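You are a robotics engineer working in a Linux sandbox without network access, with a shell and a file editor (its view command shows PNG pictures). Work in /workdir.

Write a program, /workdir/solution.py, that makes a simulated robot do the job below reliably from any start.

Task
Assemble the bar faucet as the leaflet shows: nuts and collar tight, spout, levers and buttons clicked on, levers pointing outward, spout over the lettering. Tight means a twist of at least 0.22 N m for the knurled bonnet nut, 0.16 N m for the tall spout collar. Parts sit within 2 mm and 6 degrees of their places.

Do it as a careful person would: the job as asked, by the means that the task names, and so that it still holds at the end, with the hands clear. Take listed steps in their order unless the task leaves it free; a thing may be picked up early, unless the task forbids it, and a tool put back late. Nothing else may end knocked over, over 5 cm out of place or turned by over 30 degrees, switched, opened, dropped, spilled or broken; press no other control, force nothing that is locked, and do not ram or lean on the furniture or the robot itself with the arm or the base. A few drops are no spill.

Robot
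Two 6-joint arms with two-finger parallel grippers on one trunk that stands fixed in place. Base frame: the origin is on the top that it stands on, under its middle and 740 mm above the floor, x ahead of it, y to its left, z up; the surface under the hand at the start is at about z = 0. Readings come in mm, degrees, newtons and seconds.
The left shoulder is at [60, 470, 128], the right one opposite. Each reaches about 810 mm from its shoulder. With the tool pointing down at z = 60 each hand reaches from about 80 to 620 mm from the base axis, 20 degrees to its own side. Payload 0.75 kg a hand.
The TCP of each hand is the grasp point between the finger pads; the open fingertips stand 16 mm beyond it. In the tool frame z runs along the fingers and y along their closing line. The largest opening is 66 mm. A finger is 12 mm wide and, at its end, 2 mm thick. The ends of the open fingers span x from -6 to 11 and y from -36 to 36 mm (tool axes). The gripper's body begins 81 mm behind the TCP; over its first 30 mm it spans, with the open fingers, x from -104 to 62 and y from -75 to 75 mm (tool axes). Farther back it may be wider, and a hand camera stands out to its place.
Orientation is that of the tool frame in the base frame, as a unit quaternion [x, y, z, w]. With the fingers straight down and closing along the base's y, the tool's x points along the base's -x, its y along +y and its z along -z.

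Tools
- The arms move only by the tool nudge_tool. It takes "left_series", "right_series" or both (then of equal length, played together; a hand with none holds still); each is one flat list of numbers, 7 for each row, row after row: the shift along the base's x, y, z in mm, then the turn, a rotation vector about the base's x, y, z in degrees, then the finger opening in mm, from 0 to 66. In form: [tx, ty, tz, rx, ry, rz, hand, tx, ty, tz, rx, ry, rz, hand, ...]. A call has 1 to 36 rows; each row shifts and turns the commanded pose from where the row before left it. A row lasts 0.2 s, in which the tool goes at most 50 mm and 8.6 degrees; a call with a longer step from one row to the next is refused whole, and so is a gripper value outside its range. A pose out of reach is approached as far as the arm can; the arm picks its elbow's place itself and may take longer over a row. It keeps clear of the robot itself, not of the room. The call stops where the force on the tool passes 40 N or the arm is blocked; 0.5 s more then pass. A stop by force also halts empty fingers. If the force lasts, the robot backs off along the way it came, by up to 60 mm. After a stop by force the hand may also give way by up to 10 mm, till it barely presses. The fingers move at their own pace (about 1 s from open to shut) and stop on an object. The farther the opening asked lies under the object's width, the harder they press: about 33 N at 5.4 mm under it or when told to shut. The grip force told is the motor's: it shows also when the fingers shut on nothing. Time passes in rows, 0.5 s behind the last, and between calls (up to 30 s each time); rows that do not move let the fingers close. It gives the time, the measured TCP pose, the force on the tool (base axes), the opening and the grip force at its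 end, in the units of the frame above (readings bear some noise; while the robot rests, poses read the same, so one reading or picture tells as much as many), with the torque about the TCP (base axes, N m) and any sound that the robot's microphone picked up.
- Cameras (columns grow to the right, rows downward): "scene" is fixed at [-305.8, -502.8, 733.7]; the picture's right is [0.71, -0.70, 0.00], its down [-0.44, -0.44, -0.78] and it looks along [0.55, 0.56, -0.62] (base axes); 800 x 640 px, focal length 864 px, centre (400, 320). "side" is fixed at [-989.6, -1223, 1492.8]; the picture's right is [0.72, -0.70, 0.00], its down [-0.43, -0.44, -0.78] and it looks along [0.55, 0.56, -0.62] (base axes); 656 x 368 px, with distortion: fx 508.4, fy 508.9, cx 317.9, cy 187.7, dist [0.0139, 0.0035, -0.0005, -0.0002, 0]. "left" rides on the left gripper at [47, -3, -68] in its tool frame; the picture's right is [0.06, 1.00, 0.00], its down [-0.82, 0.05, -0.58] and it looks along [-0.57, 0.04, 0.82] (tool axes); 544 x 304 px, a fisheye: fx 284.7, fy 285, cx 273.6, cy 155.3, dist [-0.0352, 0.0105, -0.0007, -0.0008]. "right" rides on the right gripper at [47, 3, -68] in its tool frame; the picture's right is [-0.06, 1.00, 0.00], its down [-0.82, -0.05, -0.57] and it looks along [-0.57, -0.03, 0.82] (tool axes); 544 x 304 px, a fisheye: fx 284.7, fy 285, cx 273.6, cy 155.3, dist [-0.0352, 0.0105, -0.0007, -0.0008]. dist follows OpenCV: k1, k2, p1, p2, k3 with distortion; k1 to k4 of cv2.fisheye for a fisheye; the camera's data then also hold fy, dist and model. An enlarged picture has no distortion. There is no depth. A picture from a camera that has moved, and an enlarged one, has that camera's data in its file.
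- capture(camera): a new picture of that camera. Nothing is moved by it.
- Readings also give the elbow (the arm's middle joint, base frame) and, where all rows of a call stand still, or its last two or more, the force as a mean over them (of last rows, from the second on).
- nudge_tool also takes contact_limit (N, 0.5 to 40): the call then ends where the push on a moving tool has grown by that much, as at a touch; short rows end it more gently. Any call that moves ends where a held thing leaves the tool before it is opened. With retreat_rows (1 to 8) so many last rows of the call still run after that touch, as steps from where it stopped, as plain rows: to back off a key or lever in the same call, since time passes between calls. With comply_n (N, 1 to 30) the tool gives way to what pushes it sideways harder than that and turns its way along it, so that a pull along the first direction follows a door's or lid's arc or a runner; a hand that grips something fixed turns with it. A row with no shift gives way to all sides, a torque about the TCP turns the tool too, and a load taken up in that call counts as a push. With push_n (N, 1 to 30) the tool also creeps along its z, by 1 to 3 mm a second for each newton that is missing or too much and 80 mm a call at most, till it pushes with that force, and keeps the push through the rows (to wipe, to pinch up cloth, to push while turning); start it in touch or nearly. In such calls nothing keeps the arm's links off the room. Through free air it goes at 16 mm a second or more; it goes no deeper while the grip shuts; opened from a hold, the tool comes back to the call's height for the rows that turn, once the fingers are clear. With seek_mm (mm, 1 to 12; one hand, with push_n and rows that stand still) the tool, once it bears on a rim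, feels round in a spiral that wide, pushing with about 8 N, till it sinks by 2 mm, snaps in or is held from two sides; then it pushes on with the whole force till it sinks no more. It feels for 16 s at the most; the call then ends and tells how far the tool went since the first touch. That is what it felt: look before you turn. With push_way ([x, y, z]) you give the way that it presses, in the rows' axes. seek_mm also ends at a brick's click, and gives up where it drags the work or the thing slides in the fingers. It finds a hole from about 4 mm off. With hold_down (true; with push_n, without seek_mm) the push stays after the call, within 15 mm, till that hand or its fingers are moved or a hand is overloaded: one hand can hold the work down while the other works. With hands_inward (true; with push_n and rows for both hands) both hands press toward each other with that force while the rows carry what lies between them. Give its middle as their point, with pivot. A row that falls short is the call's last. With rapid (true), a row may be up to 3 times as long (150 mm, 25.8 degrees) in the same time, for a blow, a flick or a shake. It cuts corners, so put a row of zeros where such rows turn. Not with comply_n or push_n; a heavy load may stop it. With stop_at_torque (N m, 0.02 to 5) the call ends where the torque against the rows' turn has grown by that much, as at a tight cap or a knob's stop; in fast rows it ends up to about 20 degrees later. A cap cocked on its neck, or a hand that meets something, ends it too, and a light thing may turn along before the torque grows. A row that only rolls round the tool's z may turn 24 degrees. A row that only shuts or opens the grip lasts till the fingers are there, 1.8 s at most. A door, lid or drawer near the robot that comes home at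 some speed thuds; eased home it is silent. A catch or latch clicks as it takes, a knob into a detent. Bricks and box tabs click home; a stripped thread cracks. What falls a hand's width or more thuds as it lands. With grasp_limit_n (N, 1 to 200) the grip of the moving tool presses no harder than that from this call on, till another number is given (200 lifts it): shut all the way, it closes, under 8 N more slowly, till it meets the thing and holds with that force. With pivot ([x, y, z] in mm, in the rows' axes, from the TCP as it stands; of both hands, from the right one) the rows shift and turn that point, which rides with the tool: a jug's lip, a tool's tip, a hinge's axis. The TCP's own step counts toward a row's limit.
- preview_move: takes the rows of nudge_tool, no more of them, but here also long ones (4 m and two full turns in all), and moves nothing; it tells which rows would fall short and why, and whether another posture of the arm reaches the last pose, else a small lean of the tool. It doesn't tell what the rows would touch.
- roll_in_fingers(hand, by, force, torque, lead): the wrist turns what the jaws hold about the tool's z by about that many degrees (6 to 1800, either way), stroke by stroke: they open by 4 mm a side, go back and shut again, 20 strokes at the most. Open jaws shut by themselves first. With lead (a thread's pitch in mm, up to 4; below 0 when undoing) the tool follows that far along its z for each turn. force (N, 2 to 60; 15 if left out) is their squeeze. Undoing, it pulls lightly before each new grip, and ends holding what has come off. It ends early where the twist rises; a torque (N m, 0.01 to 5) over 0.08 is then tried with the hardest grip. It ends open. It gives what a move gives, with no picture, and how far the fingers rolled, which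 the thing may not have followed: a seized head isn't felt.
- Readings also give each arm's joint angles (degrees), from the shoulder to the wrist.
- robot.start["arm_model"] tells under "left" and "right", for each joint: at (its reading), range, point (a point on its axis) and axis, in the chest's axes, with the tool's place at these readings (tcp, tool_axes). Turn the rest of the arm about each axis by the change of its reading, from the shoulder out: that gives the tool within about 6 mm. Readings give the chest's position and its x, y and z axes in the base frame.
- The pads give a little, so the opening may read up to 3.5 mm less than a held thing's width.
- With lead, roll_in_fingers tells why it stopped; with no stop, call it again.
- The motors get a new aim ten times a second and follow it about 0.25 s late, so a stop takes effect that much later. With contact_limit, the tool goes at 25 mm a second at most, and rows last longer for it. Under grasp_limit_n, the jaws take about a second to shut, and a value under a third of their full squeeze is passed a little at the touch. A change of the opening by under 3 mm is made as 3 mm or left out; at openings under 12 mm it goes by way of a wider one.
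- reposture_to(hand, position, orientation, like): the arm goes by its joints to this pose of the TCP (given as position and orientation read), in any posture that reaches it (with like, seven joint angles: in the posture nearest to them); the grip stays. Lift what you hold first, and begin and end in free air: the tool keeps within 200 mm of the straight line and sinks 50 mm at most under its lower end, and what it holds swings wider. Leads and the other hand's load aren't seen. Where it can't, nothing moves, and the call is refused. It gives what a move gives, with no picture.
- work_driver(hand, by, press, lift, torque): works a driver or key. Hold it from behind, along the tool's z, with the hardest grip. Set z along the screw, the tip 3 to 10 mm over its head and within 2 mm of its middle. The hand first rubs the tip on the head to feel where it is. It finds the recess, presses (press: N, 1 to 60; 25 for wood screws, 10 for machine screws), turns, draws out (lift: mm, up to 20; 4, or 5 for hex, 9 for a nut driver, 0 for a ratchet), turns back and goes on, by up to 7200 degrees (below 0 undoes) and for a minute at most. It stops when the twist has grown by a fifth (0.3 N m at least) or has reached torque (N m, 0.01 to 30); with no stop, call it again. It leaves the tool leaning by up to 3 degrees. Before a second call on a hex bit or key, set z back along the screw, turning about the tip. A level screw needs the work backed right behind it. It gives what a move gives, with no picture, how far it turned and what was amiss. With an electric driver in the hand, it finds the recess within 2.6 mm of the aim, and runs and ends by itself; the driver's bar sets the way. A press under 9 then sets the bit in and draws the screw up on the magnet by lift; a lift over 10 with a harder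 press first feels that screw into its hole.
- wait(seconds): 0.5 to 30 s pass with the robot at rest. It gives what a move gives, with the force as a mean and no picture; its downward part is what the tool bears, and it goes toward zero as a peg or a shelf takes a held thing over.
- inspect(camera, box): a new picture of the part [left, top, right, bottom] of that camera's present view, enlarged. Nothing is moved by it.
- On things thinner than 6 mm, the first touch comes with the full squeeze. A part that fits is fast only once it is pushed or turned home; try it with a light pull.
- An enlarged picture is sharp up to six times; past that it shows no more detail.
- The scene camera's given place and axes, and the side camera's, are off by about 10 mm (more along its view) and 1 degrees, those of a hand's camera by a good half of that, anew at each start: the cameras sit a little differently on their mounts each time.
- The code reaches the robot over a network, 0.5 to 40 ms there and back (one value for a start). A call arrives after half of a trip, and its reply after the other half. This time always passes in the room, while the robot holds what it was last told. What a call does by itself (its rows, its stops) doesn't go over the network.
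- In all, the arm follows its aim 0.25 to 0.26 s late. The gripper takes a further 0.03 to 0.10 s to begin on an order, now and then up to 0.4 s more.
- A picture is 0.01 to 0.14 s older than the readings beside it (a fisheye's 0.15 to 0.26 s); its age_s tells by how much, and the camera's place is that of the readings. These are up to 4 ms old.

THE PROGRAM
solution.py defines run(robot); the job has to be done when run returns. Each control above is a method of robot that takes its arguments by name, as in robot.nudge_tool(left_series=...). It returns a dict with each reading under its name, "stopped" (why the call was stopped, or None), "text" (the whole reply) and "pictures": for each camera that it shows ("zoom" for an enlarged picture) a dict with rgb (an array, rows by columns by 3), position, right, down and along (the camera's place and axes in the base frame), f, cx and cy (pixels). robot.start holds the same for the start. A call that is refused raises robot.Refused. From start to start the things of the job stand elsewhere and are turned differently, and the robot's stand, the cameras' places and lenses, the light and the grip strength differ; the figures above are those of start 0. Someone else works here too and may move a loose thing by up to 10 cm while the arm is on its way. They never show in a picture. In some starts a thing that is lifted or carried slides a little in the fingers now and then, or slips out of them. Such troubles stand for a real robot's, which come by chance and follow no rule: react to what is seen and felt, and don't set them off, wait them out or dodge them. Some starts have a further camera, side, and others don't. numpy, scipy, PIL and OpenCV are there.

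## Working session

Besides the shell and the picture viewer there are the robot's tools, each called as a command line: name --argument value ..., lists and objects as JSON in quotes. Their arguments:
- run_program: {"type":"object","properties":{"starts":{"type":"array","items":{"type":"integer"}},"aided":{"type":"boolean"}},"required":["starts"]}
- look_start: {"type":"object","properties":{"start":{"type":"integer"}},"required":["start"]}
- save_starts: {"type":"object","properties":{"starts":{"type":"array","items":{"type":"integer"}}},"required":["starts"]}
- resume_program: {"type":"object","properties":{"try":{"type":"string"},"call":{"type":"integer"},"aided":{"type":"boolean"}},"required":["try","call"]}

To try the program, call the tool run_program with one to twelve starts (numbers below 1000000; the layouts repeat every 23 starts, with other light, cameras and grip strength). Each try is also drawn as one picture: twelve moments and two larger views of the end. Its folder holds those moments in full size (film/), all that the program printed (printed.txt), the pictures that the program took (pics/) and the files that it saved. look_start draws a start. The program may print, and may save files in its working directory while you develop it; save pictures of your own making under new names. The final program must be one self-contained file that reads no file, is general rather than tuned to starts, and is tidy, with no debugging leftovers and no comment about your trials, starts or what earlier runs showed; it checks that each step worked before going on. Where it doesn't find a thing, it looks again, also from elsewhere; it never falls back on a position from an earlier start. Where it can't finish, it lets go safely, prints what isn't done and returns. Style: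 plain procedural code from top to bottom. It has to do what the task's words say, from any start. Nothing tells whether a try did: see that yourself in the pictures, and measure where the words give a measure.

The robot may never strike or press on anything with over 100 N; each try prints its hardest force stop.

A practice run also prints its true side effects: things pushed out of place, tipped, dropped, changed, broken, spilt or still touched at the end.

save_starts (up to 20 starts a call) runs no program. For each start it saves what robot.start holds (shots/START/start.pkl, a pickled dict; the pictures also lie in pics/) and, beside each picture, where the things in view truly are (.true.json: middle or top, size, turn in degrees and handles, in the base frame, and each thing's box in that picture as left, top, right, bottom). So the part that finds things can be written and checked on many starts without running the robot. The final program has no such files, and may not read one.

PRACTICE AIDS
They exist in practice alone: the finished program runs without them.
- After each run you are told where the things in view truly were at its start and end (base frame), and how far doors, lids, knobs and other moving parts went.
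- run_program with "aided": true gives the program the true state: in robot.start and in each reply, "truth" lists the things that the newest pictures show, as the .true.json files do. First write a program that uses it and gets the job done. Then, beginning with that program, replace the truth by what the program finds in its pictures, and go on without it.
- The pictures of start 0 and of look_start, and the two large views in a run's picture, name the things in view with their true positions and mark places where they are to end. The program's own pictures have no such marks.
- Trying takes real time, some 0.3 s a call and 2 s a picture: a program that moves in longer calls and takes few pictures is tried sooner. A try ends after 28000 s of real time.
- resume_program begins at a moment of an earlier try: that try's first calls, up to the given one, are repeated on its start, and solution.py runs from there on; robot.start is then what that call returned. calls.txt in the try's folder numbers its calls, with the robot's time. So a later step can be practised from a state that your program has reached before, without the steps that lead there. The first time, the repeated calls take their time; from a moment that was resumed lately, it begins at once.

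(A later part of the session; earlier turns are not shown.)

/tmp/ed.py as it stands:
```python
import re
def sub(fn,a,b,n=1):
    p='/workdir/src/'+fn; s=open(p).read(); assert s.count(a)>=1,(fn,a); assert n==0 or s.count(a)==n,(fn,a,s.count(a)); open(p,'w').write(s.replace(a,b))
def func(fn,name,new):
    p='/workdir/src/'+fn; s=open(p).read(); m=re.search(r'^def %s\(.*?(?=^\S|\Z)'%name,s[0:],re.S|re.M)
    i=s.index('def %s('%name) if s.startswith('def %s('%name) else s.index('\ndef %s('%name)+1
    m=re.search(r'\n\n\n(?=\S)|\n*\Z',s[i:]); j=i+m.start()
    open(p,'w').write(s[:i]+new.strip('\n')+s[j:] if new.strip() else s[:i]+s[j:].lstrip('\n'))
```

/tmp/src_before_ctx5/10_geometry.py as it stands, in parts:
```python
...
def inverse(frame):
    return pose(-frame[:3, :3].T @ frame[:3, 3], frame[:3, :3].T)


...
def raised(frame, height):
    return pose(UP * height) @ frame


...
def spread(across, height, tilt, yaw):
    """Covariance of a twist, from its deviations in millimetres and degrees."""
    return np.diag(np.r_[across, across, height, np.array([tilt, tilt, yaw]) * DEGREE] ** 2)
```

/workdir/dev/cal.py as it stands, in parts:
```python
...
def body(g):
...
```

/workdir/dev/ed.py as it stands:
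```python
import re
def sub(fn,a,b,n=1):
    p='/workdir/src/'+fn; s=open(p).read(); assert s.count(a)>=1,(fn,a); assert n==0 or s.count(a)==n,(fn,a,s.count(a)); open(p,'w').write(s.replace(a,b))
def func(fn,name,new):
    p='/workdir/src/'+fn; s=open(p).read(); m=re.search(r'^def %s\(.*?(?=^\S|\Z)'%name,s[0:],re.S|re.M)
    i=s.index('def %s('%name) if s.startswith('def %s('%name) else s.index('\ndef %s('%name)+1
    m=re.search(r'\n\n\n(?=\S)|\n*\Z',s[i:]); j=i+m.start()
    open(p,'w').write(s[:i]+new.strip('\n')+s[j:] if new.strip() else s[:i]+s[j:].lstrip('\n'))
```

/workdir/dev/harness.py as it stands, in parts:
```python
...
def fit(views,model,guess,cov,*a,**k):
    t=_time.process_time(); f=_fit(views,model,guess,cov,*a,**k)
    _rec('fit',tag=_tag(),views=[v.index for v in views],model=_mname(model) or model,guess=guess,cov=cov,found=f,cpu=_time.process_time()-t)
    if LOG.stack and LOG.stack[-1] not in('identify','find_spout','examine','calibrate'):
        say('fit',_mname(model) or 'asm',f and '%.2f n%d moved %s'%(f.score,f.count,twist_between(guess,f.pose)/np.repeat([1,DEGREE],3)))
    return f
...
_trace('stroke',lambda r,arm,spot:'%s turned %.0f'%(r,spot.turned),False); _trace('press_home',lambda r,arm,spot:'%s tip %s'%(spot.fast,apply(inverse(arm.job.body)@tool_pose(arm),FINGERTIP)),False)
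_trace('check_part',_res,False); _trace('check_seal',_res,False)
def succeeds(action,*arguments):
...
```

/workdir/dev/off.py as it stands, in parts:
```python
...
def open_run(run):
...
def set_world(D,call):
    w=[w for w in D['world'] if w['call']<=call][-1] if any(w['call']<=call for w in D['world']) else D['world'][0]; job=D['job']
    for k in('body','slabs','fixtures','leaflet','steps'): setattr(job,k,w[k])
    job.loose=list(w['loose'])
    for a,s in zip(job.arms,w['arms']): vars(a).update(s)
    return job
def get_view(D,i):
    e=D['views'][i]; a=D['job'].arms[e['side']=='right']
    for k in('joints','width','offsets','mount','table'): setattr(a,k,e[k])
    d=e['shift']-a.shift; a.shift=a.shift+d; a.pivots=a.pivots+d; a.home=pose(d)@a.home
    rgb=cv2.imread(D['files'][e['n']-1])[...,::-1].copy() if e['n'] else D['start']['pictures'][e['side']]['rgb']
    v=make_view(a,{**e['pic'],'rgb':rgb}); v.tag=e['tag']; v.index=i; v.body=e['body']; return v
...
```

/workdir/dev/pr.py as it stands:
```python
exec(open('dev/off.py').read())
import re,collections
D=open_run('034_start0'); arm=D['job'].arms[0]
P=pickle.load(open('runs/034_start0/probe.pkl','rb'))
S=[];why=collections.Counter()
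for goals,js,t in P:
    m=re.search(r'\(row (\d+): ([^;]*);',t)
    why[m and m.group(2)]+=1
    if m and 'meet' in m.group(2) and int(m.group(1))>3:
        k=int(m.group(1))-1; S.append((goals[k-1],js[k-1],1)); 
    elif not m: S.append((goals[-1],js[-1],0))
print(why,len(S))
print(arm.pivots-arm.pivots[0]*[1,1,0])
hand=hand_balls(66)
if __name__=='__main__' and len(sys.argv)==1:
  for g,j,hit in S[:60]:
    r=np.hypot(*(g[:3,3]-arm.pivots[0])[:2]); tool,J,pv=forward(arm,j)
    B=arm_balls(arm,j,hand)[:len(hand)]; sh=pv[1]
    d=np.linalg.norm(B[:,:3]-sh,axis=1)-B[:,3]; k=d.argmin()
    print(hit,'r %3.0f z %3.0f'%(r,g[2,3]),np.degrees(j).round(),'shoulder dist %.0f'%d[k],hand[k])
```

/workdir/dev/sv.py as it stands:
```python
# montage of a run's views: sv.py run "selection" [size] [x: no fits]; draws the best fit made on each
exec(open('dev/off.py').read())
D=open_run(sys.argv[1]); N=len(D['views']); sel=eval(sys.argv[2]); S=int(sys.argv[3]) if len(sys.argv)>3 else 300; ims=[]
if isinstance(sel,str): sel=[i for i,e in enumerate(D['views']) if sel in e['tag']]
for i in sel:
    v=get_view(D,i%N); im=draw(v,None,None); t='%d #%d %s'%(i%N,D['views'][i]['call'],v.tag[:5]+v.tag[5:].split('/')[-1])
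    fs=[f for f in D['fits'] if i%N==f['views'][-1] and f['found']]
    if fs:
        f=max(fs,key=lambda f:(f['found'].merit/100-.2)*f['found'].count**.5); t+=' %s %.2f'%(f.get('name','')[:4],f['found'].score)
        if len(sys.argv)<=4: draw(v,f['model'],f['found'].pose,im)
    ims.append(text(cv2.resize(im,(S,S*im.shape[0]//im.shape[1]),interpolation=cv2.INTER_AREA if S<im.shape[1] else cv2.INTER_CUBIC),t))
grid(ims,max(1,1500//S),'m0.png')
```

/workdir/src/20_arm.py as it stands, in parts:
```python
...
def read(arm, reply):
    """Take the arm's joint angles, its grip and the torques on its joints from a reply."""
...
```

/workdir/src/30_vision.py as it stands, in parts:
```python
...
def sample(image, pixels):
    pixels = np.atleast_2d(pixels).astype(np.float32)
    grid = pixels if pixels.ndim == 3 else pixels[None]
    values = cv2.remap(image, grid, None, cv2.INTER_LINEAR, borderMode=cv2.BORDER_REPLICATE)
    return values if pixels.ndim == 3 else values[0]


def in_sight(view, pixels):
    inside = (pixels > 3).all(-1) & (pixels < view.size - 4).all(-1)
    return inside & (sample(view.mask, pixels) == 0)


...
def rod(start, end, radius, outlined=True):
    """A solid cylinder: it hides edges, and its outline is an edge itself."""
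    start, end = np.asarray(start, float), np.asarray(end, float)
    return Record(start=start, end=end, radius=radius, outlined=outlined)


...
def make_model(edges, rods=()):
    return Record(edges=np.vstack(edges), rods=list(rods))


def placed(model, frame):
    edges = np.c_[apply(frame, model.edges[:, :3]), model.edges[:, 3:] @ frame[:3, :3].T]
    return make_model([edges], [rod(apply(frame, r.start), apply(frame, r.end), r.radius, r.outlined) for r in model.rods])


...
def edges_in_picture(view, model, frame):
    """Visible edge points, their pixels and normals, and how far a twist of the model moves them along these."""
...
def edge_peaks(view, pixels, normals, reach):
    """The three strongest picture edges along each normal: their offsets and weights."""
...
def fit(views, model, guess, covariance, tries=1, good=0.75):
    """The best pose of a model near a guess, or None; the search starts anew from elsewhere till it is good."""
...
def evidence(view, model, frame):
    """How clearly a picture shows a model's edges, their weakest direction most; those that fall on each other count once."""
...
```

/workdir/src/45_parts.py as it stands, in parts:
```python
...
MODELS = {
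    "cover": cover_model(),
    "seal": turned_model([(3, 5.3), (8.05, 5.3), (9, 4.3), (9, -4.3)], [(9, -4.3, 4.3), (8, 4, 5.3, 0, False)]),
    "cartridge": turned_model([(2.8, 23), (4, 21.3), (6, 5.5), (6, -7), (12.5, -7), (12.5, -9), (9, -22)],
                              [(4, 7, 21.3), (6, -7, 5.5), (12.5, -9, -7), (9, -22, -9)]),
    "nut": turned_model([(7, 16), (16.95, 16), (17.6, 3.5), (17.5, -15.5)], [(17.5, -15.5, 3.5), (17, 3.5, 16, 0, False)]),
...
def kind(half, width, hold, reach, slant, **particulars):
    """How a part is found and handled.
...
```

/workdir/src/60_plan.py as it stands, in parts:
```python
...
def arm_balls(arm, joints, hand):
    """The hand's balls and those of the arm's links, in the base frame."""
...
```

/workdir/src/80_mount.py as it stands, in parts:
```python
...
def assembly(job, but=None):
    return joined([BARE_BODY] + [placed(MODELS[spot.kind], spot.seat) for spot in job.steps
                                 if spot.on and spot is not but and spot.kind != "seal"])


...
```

```bash
cd /workdir && cat > /tmp/t.py <<'EOF'
import sys; sys.argv+=['x']
exec(open('dev/pr.py').read())
o=arm.pivots[0]*[1,1,0]
B=np.array([arm_balls(arm,j,hand)[:len(hand)] for g,j,h in S]); B[:,:,:3]-=o; hit=np.array([h for *_,h in S])==1
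low=np.array([g[2,3]<45 for g,j,h in S])
r=np.hypot(B[...,0],B[...,1]); z=B[...,2]; R=B[...,3]
fat=np.clip((15-hand[:,2])*.3,0,9)*(hand[:,3]==0)
for name,d in (('cone',np.maximum(r-108-.2*z,z-92)-R),('cone.15',np.maximum(r-110-.15*z,z-90)-R),('fat',np.maximum(r-110,z-85)-R-fat),('fat2',np.maximum(r-110,z-85)-R-1.3*fat)):
    m=d.min(1); print(name,'hit',np.percentile(m[hit],[0,5,25,50,75,95,100]).round(),'low',np.percentile(m[hit&low],[0,5,25,50,75,95,100]).round(),'free',np.percentile(m[~hit],[0,5,25,50]).round())
for i in np.argsort(-m*hit)[:10]:
    g,j,h=S[i]; k=d[i].argmin(); print(h,(g[:3,3]-o).round(),np.degrees(j).round(),'%.0f'%m[i],hand[k])
EOF
python /tmp/t.py | tail -14
```

```text
cone hit [-23. -13.  -8.  -5.  -2.   3.  37.] low [-23. -17. -10.  -5.  -2.   2.   4.] free [-4.  4. 25. 50.]
cone.15 hit [-21. -12.  -7.  -4.  -0.   4.  39.] low [-21. -15.  -9.  -4.  -1.   3.   4.] free [-2.  6. 27. 52.]
fat hit [-13.  -9.  -3.   1.   4.  11.  44.] low [-13. -10.  -5.  -1.   2.   7.  11.] free [ 7. 11. 32. 57.]
fat2 hit [-16. -10.  -6.  -2.   3.  10.  44.] low [-16. -13.  -6.  -3.  -1.   6.  10.] free [ 7. 11. 32. 57.]
1 [107.  -8. 152.] [ 53. -67. 151. -24.  88. -69.] 44 [ -1.6 -34.2  15.    0. ]
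1 [107.   7. 141.] [ 47. -51. 149. -25.  92. 136.] 33 [ 8.6 34.2 15.   0. ]
1 [ 99.   6. 122.] [ 17. -49. 149. -10.  85. -36.] 18 [ -1.6 -34.2  15.    0. ]
1 [ 78. -68. 106.] [ 31. -27. 144.   5.  88.  89.] 17 [ -1.6 -32.9  15.    0. ]
1 [102.  13. 109.] [ -25.  -23.  143.    9.   91. -132.] 16 [-1.6 32.9 15.   0. ]
1 [ 83. -61. 116.] [ 25. -50. 150.   6.  81. -92.] 15 [  8.6 -32.9  15.    0. ]
1 [ 87. -56. 108.] [ 27. -24. 142.   3.  90. -96.] 15 [ 3.5 32.9 15.   0. ]
1 [ 97. -23. 117.] [ 28. -39. 146.  -8.  87.  81.] 12 [  9.71 -33.49   9.29   0.  ]
1 [101. -20.  98.] [   4.  -15.  141.    4.   91. -117.] 11 [-1.6 32.9 15.   0. ]
1 [ 59. -84. 112.] [ 61. -48. 150.  -3.  80. -14.] 10 [ -1.6 -34.2  15.    0. ]
```

```bash
cd /workdir && python dev/sv.py 032_start3 "[127,131,133]" 500; cat > /tmp/t.py <<'EOF'
exec(open('dev/off.py').read())
D=open_run('032_start3')
for m in D['move']:
    if 215<=m['call']<=227: r=m['reply']; print(m['call'],m['tag'],r['left_position'],r['left_joint angles'],len(m['args']['left_series'])//7)
EOF
python /tmp/t.py;  ./lg 032_start3 420 436; ./lg 032_start3 575 612 | grep -v "fit asm"
```

```text
216 seal1:fetch/examine [330.7, 130.9, 83.2] [51.6, 20.1, 0.0, 90.7, -0.5, 70.8, 51.2] 7
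225 seal1:fetch/examine [304.2, 160.5, 134.8] [51.4, -12.4, 0.0, 138.5, 24.6, 1.8, 136.4] 34
226 seal1:recover/free_hand [277.8, 196.6, 172.1] [51.1, -26.4, 0.0, 142.6, 3.2, 10.2, 158.3] 7
227 seal1:recover/regain_body [252.8, 22.1, 246.3] [67.2, 25.5, 0.0, 50.6, -1.2, 100.0, 66.4] 25
#420 v213 -> plan_for plan right cost 14 slant 0 place False cpu 2.5
#420 v213 examine right ( cartridge [171.4 -1.1 22. ] tilt 0 yaw -30 m2.9)
#423 v214 -> identify at [171.4 -1.1] ( cartridge [171.3 2.3 25.2] tilt 1 yaw -30 m3.0)
#426 v217 -> examine ( cartridge [171.3 2.3 25.2] tilt 1 yaw -30 m3.0) cpu 2.0
#426 v217 -> plan_for plan right cost 14 slant 0 place False cpu 1.7
#426 v217 pick right ( cartridge [171.3 2.3 25.2] tilt 1 yaw -30 m3.0) [-0.9 3.2 11.5] tilt 180 yaw -75
#428 v218 fit cartridge 0.06 n104 moved [-5. 2.9 0.3 -0.1 0.7 0. ]
#428 v218 TROUBLE the cartridge is no longer there @ carry_out/fetch/pick/take_hold/sight_part/lose
#428 v218 recover 
#428 v218 free_hand left
#428 v218 free_hand right
#429 v218 regain_body right
#432 v220 fit asm 0.62 n627 moved [0. -0.5 -0.4 0.1 -0.1 -0.3]
#432 v220 carry_out <cartridge -1>
#576 v258 -> examine ( nut [255.7 -409.5 15.4] tilt 1 yaw 0 m3.6) cpu 3.1
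#576 v258 -> plan_for plan right cost 14 slant 0 place False cpu 3.7
#576 v258 pick right ( nut [255.7 -409.5 15.4] tilt 1 yaw 0 m3.6) [3.2 0.9 14. ] tilt 180 yaw -165
#578 v259 fit nut 0.59 n90 moved [-0.1 0.5 0.2 -0.3 0. 0. ]
#582 v260 fit nut 0.67 n89 moved [0.1 -0.4 0.2 -0.1 0. 0. ]
#585 v260 -> take_hold w 33.6 tq [-0.1 -1.9 -1.6 0. 0.4 -0. ]
#586 v260 !! stopped in row 5 (right hand): the held thing left the tool
#586 v260 TROUBLE the nut slipped out of the fingers @ carry_out/fetch/pick/rise/follow/send
#586 v260 recover 
#586 v260 free_hand left
#586 v260 free_hand right
#587 v260 regain_body left
#591 v262 carry_out <nut -1>
#595 v264 -> identify at [262. -412.] ( nut [256.1 -414.5 15.7] tilt 0 yaw 0 m4.2) cpu 1.1
#595 v264 -> plan_for plan right cost 14 slant 0 place False cpu 4.8
#595 v264 examine right ( nut [256.1 -414.5 15.7] tilt 0 yaw 0 m4.2)
#597 v265 -> identify at [256.1 -414.5] ( nut [256.9 -414.3 15.1] tilt 1 yaw 0 m4.1) cpu 1.2
#599 v267 -> examine ( nut [256.9 -414.3 15.1] tilt 1 yaw 0 m4.1) cpu 2.9
#599 v267 -> plan_for plan right cost 14 slant 0 place False cpu 3.7
#599 v267 pick right ( nut [256.9 -414.3 15.1] tilt 1 yaw 0 m4.1) [3.2 0.9 14. ] tilt 180 yaw -165
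#601 v268 fit nut 0.65 n89 moved [-0.2 -0. 0.3 -0.2 0.2 0. ]
#605 v269 fit nut 0.64 n89 moved [0.3 0.1 0.3 -0.1 -0. 0. ]
#608 v269 -> take_hold w 33.4 tq [0.3 -1.3 -2.7 -0.1 0.5 -0. ]
#610 v270 fit nut 0.57 n73 moved [0. -0.1 0.3 0.1 -0.1 -0. ]
#610 v270 -> sight_held True [3.8 -0.1 14. ] z [-0. -0. -10.]
#612 v271 fit nut 0.56 n74 moved [0. 0. -0.1 -0.1 0.1 -0. ]
#612 v271 -> sight_held True [3.8 -0.1 14.1] z [-0. -0. -10.]
```

View /workdir/m0.png

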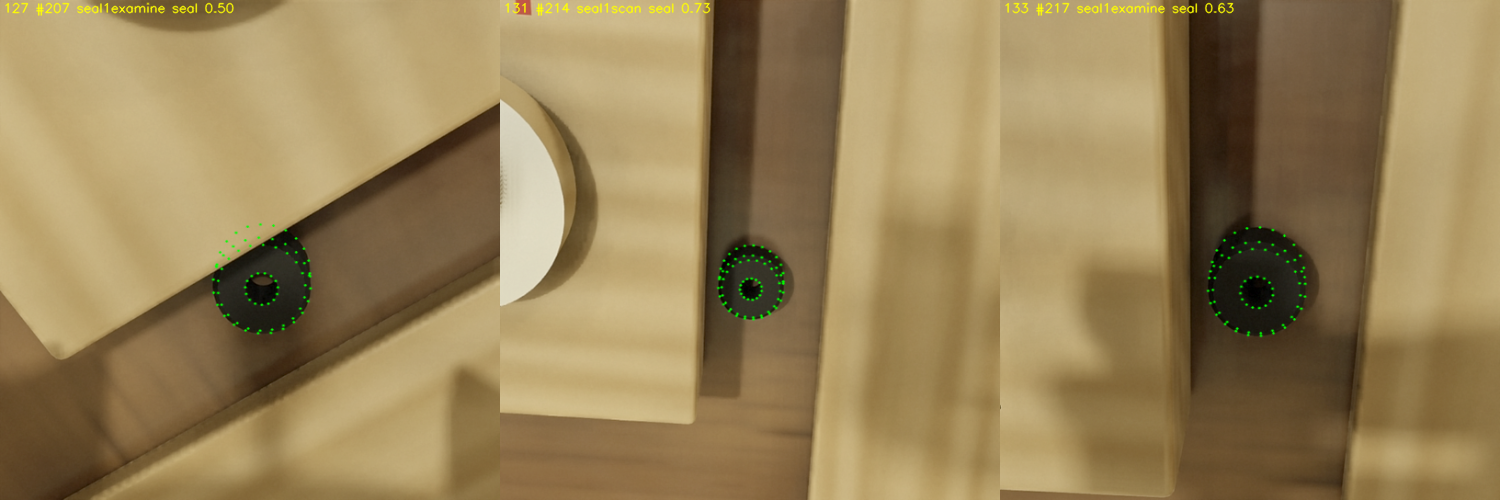

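```bash
cd /workdir && cat > dev/ck.py <<'EOF'
exec(open('dev/off.py').read())
import collections
R=collections.defaultdict(list)
def gain(view,model,frame):
    _, pixels, normals, slopes = edges_in_picture(view, model, frame)
    offsets, weights = edge_peaks(view, pixels, normals, 3)
    return (weights / (1 + (offsets / 1.5) ** 2) ** 2).max(1)
for run in sys.argv[1:]:
    D=open_run(run); job=set_world(D,10**6); steps=job.steps
    tags=['%s%d'%(s.kind[:4],round(s.y/50)) for s in steps]
    for k,spot in enumerate(steps):
        if spot.seat is None or spot.kind=='seal': continue
        mine=[i for i,e in enumerate(D['views']) if e['tag'].startswith(tags[k]+':') and e['tag'].endswith('check_part')]
        prev=[j for j in range(k) if steps[j].y==spot.y]
        absent=[i for i,e in enumerate(D['views']) if prev and e['tag'].startswith(tags[prev[-1]]+':') and e['tag'].endswith(('check_part','check_seal'))][-1:]
        if spot.kind=='cover': absent=[i for i,e in enumerate(D['views']) if 'calibrate' in e['tag']][6:7]
        for j,s in enumerate(steps): s.on=j<=k
        for label,idx in (('present',mine[-1:]),('absent',absent)):
            for i in idx:
                view=get_view(D,i); job.body=view.body if label=='present' or spot.kind!='cover' else job.body
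                seat=job.body@spot.seat
                others = placed(assembly(job, but=spot), inverse(spot.seat)).rods
                model = make_model([MODELS[spot.kind].edges], MODELS[spot.kind].rods + [rod(r.start, r.end, r.radius, False) for r in others])
                f=fit([view],model,seat,spread(.7,2,1,4),4,.5)
                if not f: R[spot.kind,label].append('none'); continue
                sh=(inverse(job.body)@f.pose)[:3,3]-spot.seat[:3,3]
                w=fit([view], model, raised(seat, (spot.entry - spot.height) / 2), spread(4, 12, 8, 10), 16, 0.55)
                R[spot.kind,label].append('%.2f e%.1f z%.0f w%.2f'%(f.score,evidence(view,model,f.pose),sh[2],w.score if w else 0))
for k in sorted(R): print(k,' | '.join(R[k]))
EOF
python dev/ck.py 030_start5 030_start7 032_start2 032_start3
```

```text
Traceback (most recent call last):
  File "/workdir/dev/ck.py", line 27, in <module>
    w=fit([view], model, raised(seat, (spot.entry - spot.height) / 2), spread(4, 12, 8, 10), 16, 0.55)
  File "<string>", line 591, in fit
  File "<string>", line 567, in refine
  File "<string>", line 480, in edges_in_picture
  File "<string>", line 362, in in_sight
  File "<string>", line 356, in sample
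cv2.error: OpenCV(4.12.0) /io/opencv/modules/imgproc/src/imgwarp.cpp:1703: error: (-215:Assertion failed) !_map1.empty() in function 'remap'
```

```bash
cd /workdir && python - <<'EOF'
exec(open('dev/ed.py').read())
sub('30_vision.py','''    return inside & (sample(view.mask, pixels) == 0)''','''    return inside & (sample(view.mask, pixels) == 0) if inside.any() else inside''')
EOF
python dev/ck.py 030_start5 030_start7 032_start2 032_start3
```

```text
('button', 'absent') 0.70 e2.1 z-4 w0.73 | 0.67 e1.8 z-4 w0.76 | 0.71 e2.0 z-4 w0.74 | 0.78 e2.3 z-3 w0.79 | 0.55 e1.4 z-4 w0.69 | 0.74 e2.0 z-4 w0.76 | 0.74 e2.1 z-4 w0.79 | 0.62 e1.6 z-4 w0.67
('button', 'present') 0.72 e2.0 z-1 w0.74 | 0.73 e2.1 z0 w0.76 | 0.73 e2.0 z-1 w0.84 | 0.72 e2.1 z0 w0.81 | 0.68 e1.6 z-1 w0.67 | 0.79 e2.3 z-0 w0.79 | 0.78 e2.3 z-1 w0.83 | 0.66 e1.8 z-0 w0.80
('cartridge', 'absent') 0.24 e0.5 z-1 w0.28 | 0.20 e-0.2 z-4 w0.28 | 0.27 e0.7 z-1 w0.33 | 0.23 e0.4 z-2 w0.33 | 0.29 e0.6 z-2 w0.31 | 0.22 e0.3 z-1 w0.30 | 0.28 e0.8 z-1 w0.34 | 0.21 e0.2 z-2 w0.27
('cartridge', 'present') 0.63 e2.8 z1 w0.63 | 0.77 e3.6 z-0 w0.76 | 0.63 e2.5 z1 w0.63 | 0.60 e2.6 z1 w0.60 | 0.61 e2.7 z1 w0.62 | 0.59 e2.5 z1 w0.59 | 0.66 e2.8 z1 w0.66 | 0.53 e2.1 z0 w0.54
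('collar', 'absent') 0.09 e-1.1 z1 w0.29 | 0.10 e-1.0 z2 w0.22 | 0.10 e-0.9 z1 w0.29 | 0.10 e-1.1 z-0 w0.21
('collar', 'present') 0.52 e2.7 z-0 w0.52 | 0.51 e2.6 z-0 w0.52 | 0.48 e2.3 z-1 w0.48 | 0.58 e3.2 z-0 w0.58
('cover', 'absent') 0.15 e-0.3 z-3 w0.27 | 0.15 e-0.5 z-2 w0.31 | 0.14 e-0.9 z-1 w0.36 | 0.16 e-0.5 z-1 w0.30
('cover', 'present') 0.70 e6.2 z-1 w0.70 | 0.69 e5.8 z0 w0.69 | 0.65 e5.5 z1 w0.65 | 0.68 e5.2 z0 w0.67
('lever', 'absent') 0.08 e-1.4 z2 w0.39 | 0.10 e-0.9 z0 w0.41 | 0.08 e-1.2 z-2 w0.40 | 0.10 e-0.9 z1 w0.40 | 0.07 e-1.2 z-0 w0.35 | 0.09 e-1.1 z-1 w0.42 | 0.07 e-1.4 z-1 w0.40 | 0.11 e-1.0 z-0 w0.33
('lever', 'present') 0.63 e3.7 z1 w0.63 | 0.59 e3.5 z1 w0.59 | 0.53 e2.8 z0 w0.57 | 0.60 e3.2 z1 w0.60 | 0.50 e2.3 z0 w0.51 | 0.53 e2.9 z1 w0.56 | 0.62 e3.5 z1 w0.63 | 0.53 e2.9 z1 w0.53
('nut', 'absent') 0.16 e-0.5 z1 w0.29 | 0.20 e-0.3 z-0 w0.42 | 0.14 e-0.5 z1 w0.32 | 0.17 e-0.2 z-1 w0.30 | 0.17 e-0.4 z1 w0.33 | 0.18 e-0.2 z-0 w0.38 | 0.16 e-0.5 z1 w0.40 | 0.11 e-0.7 z-2 w0.23
('nut', 'present') 0.67 e3.6 z-1 w0.68 | 0.57 e2.8 z-1 w0.58 | 0.66 e3.5 z-1 w0.67 | 0.65 e3.3 z-1 w0.65 | 0.61 e3.0 z-1 w0.61 | 0.61 e3.2 z-1 w0.61 | 0.68 e3.6 z-1 w0.68 | 0.54 e2.7 z-1 w0.54
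('spout', 'absent') 0.18 e-0.3 z0 w0.48 | 0.16 e-0.5 z1 w0.50 | 0.18 e-0.4 z0 w0.46
('spout', 'present') 0.49 e2.9 z-1 w0.50 | 0.46 e2.6 z-1 w0.47
```

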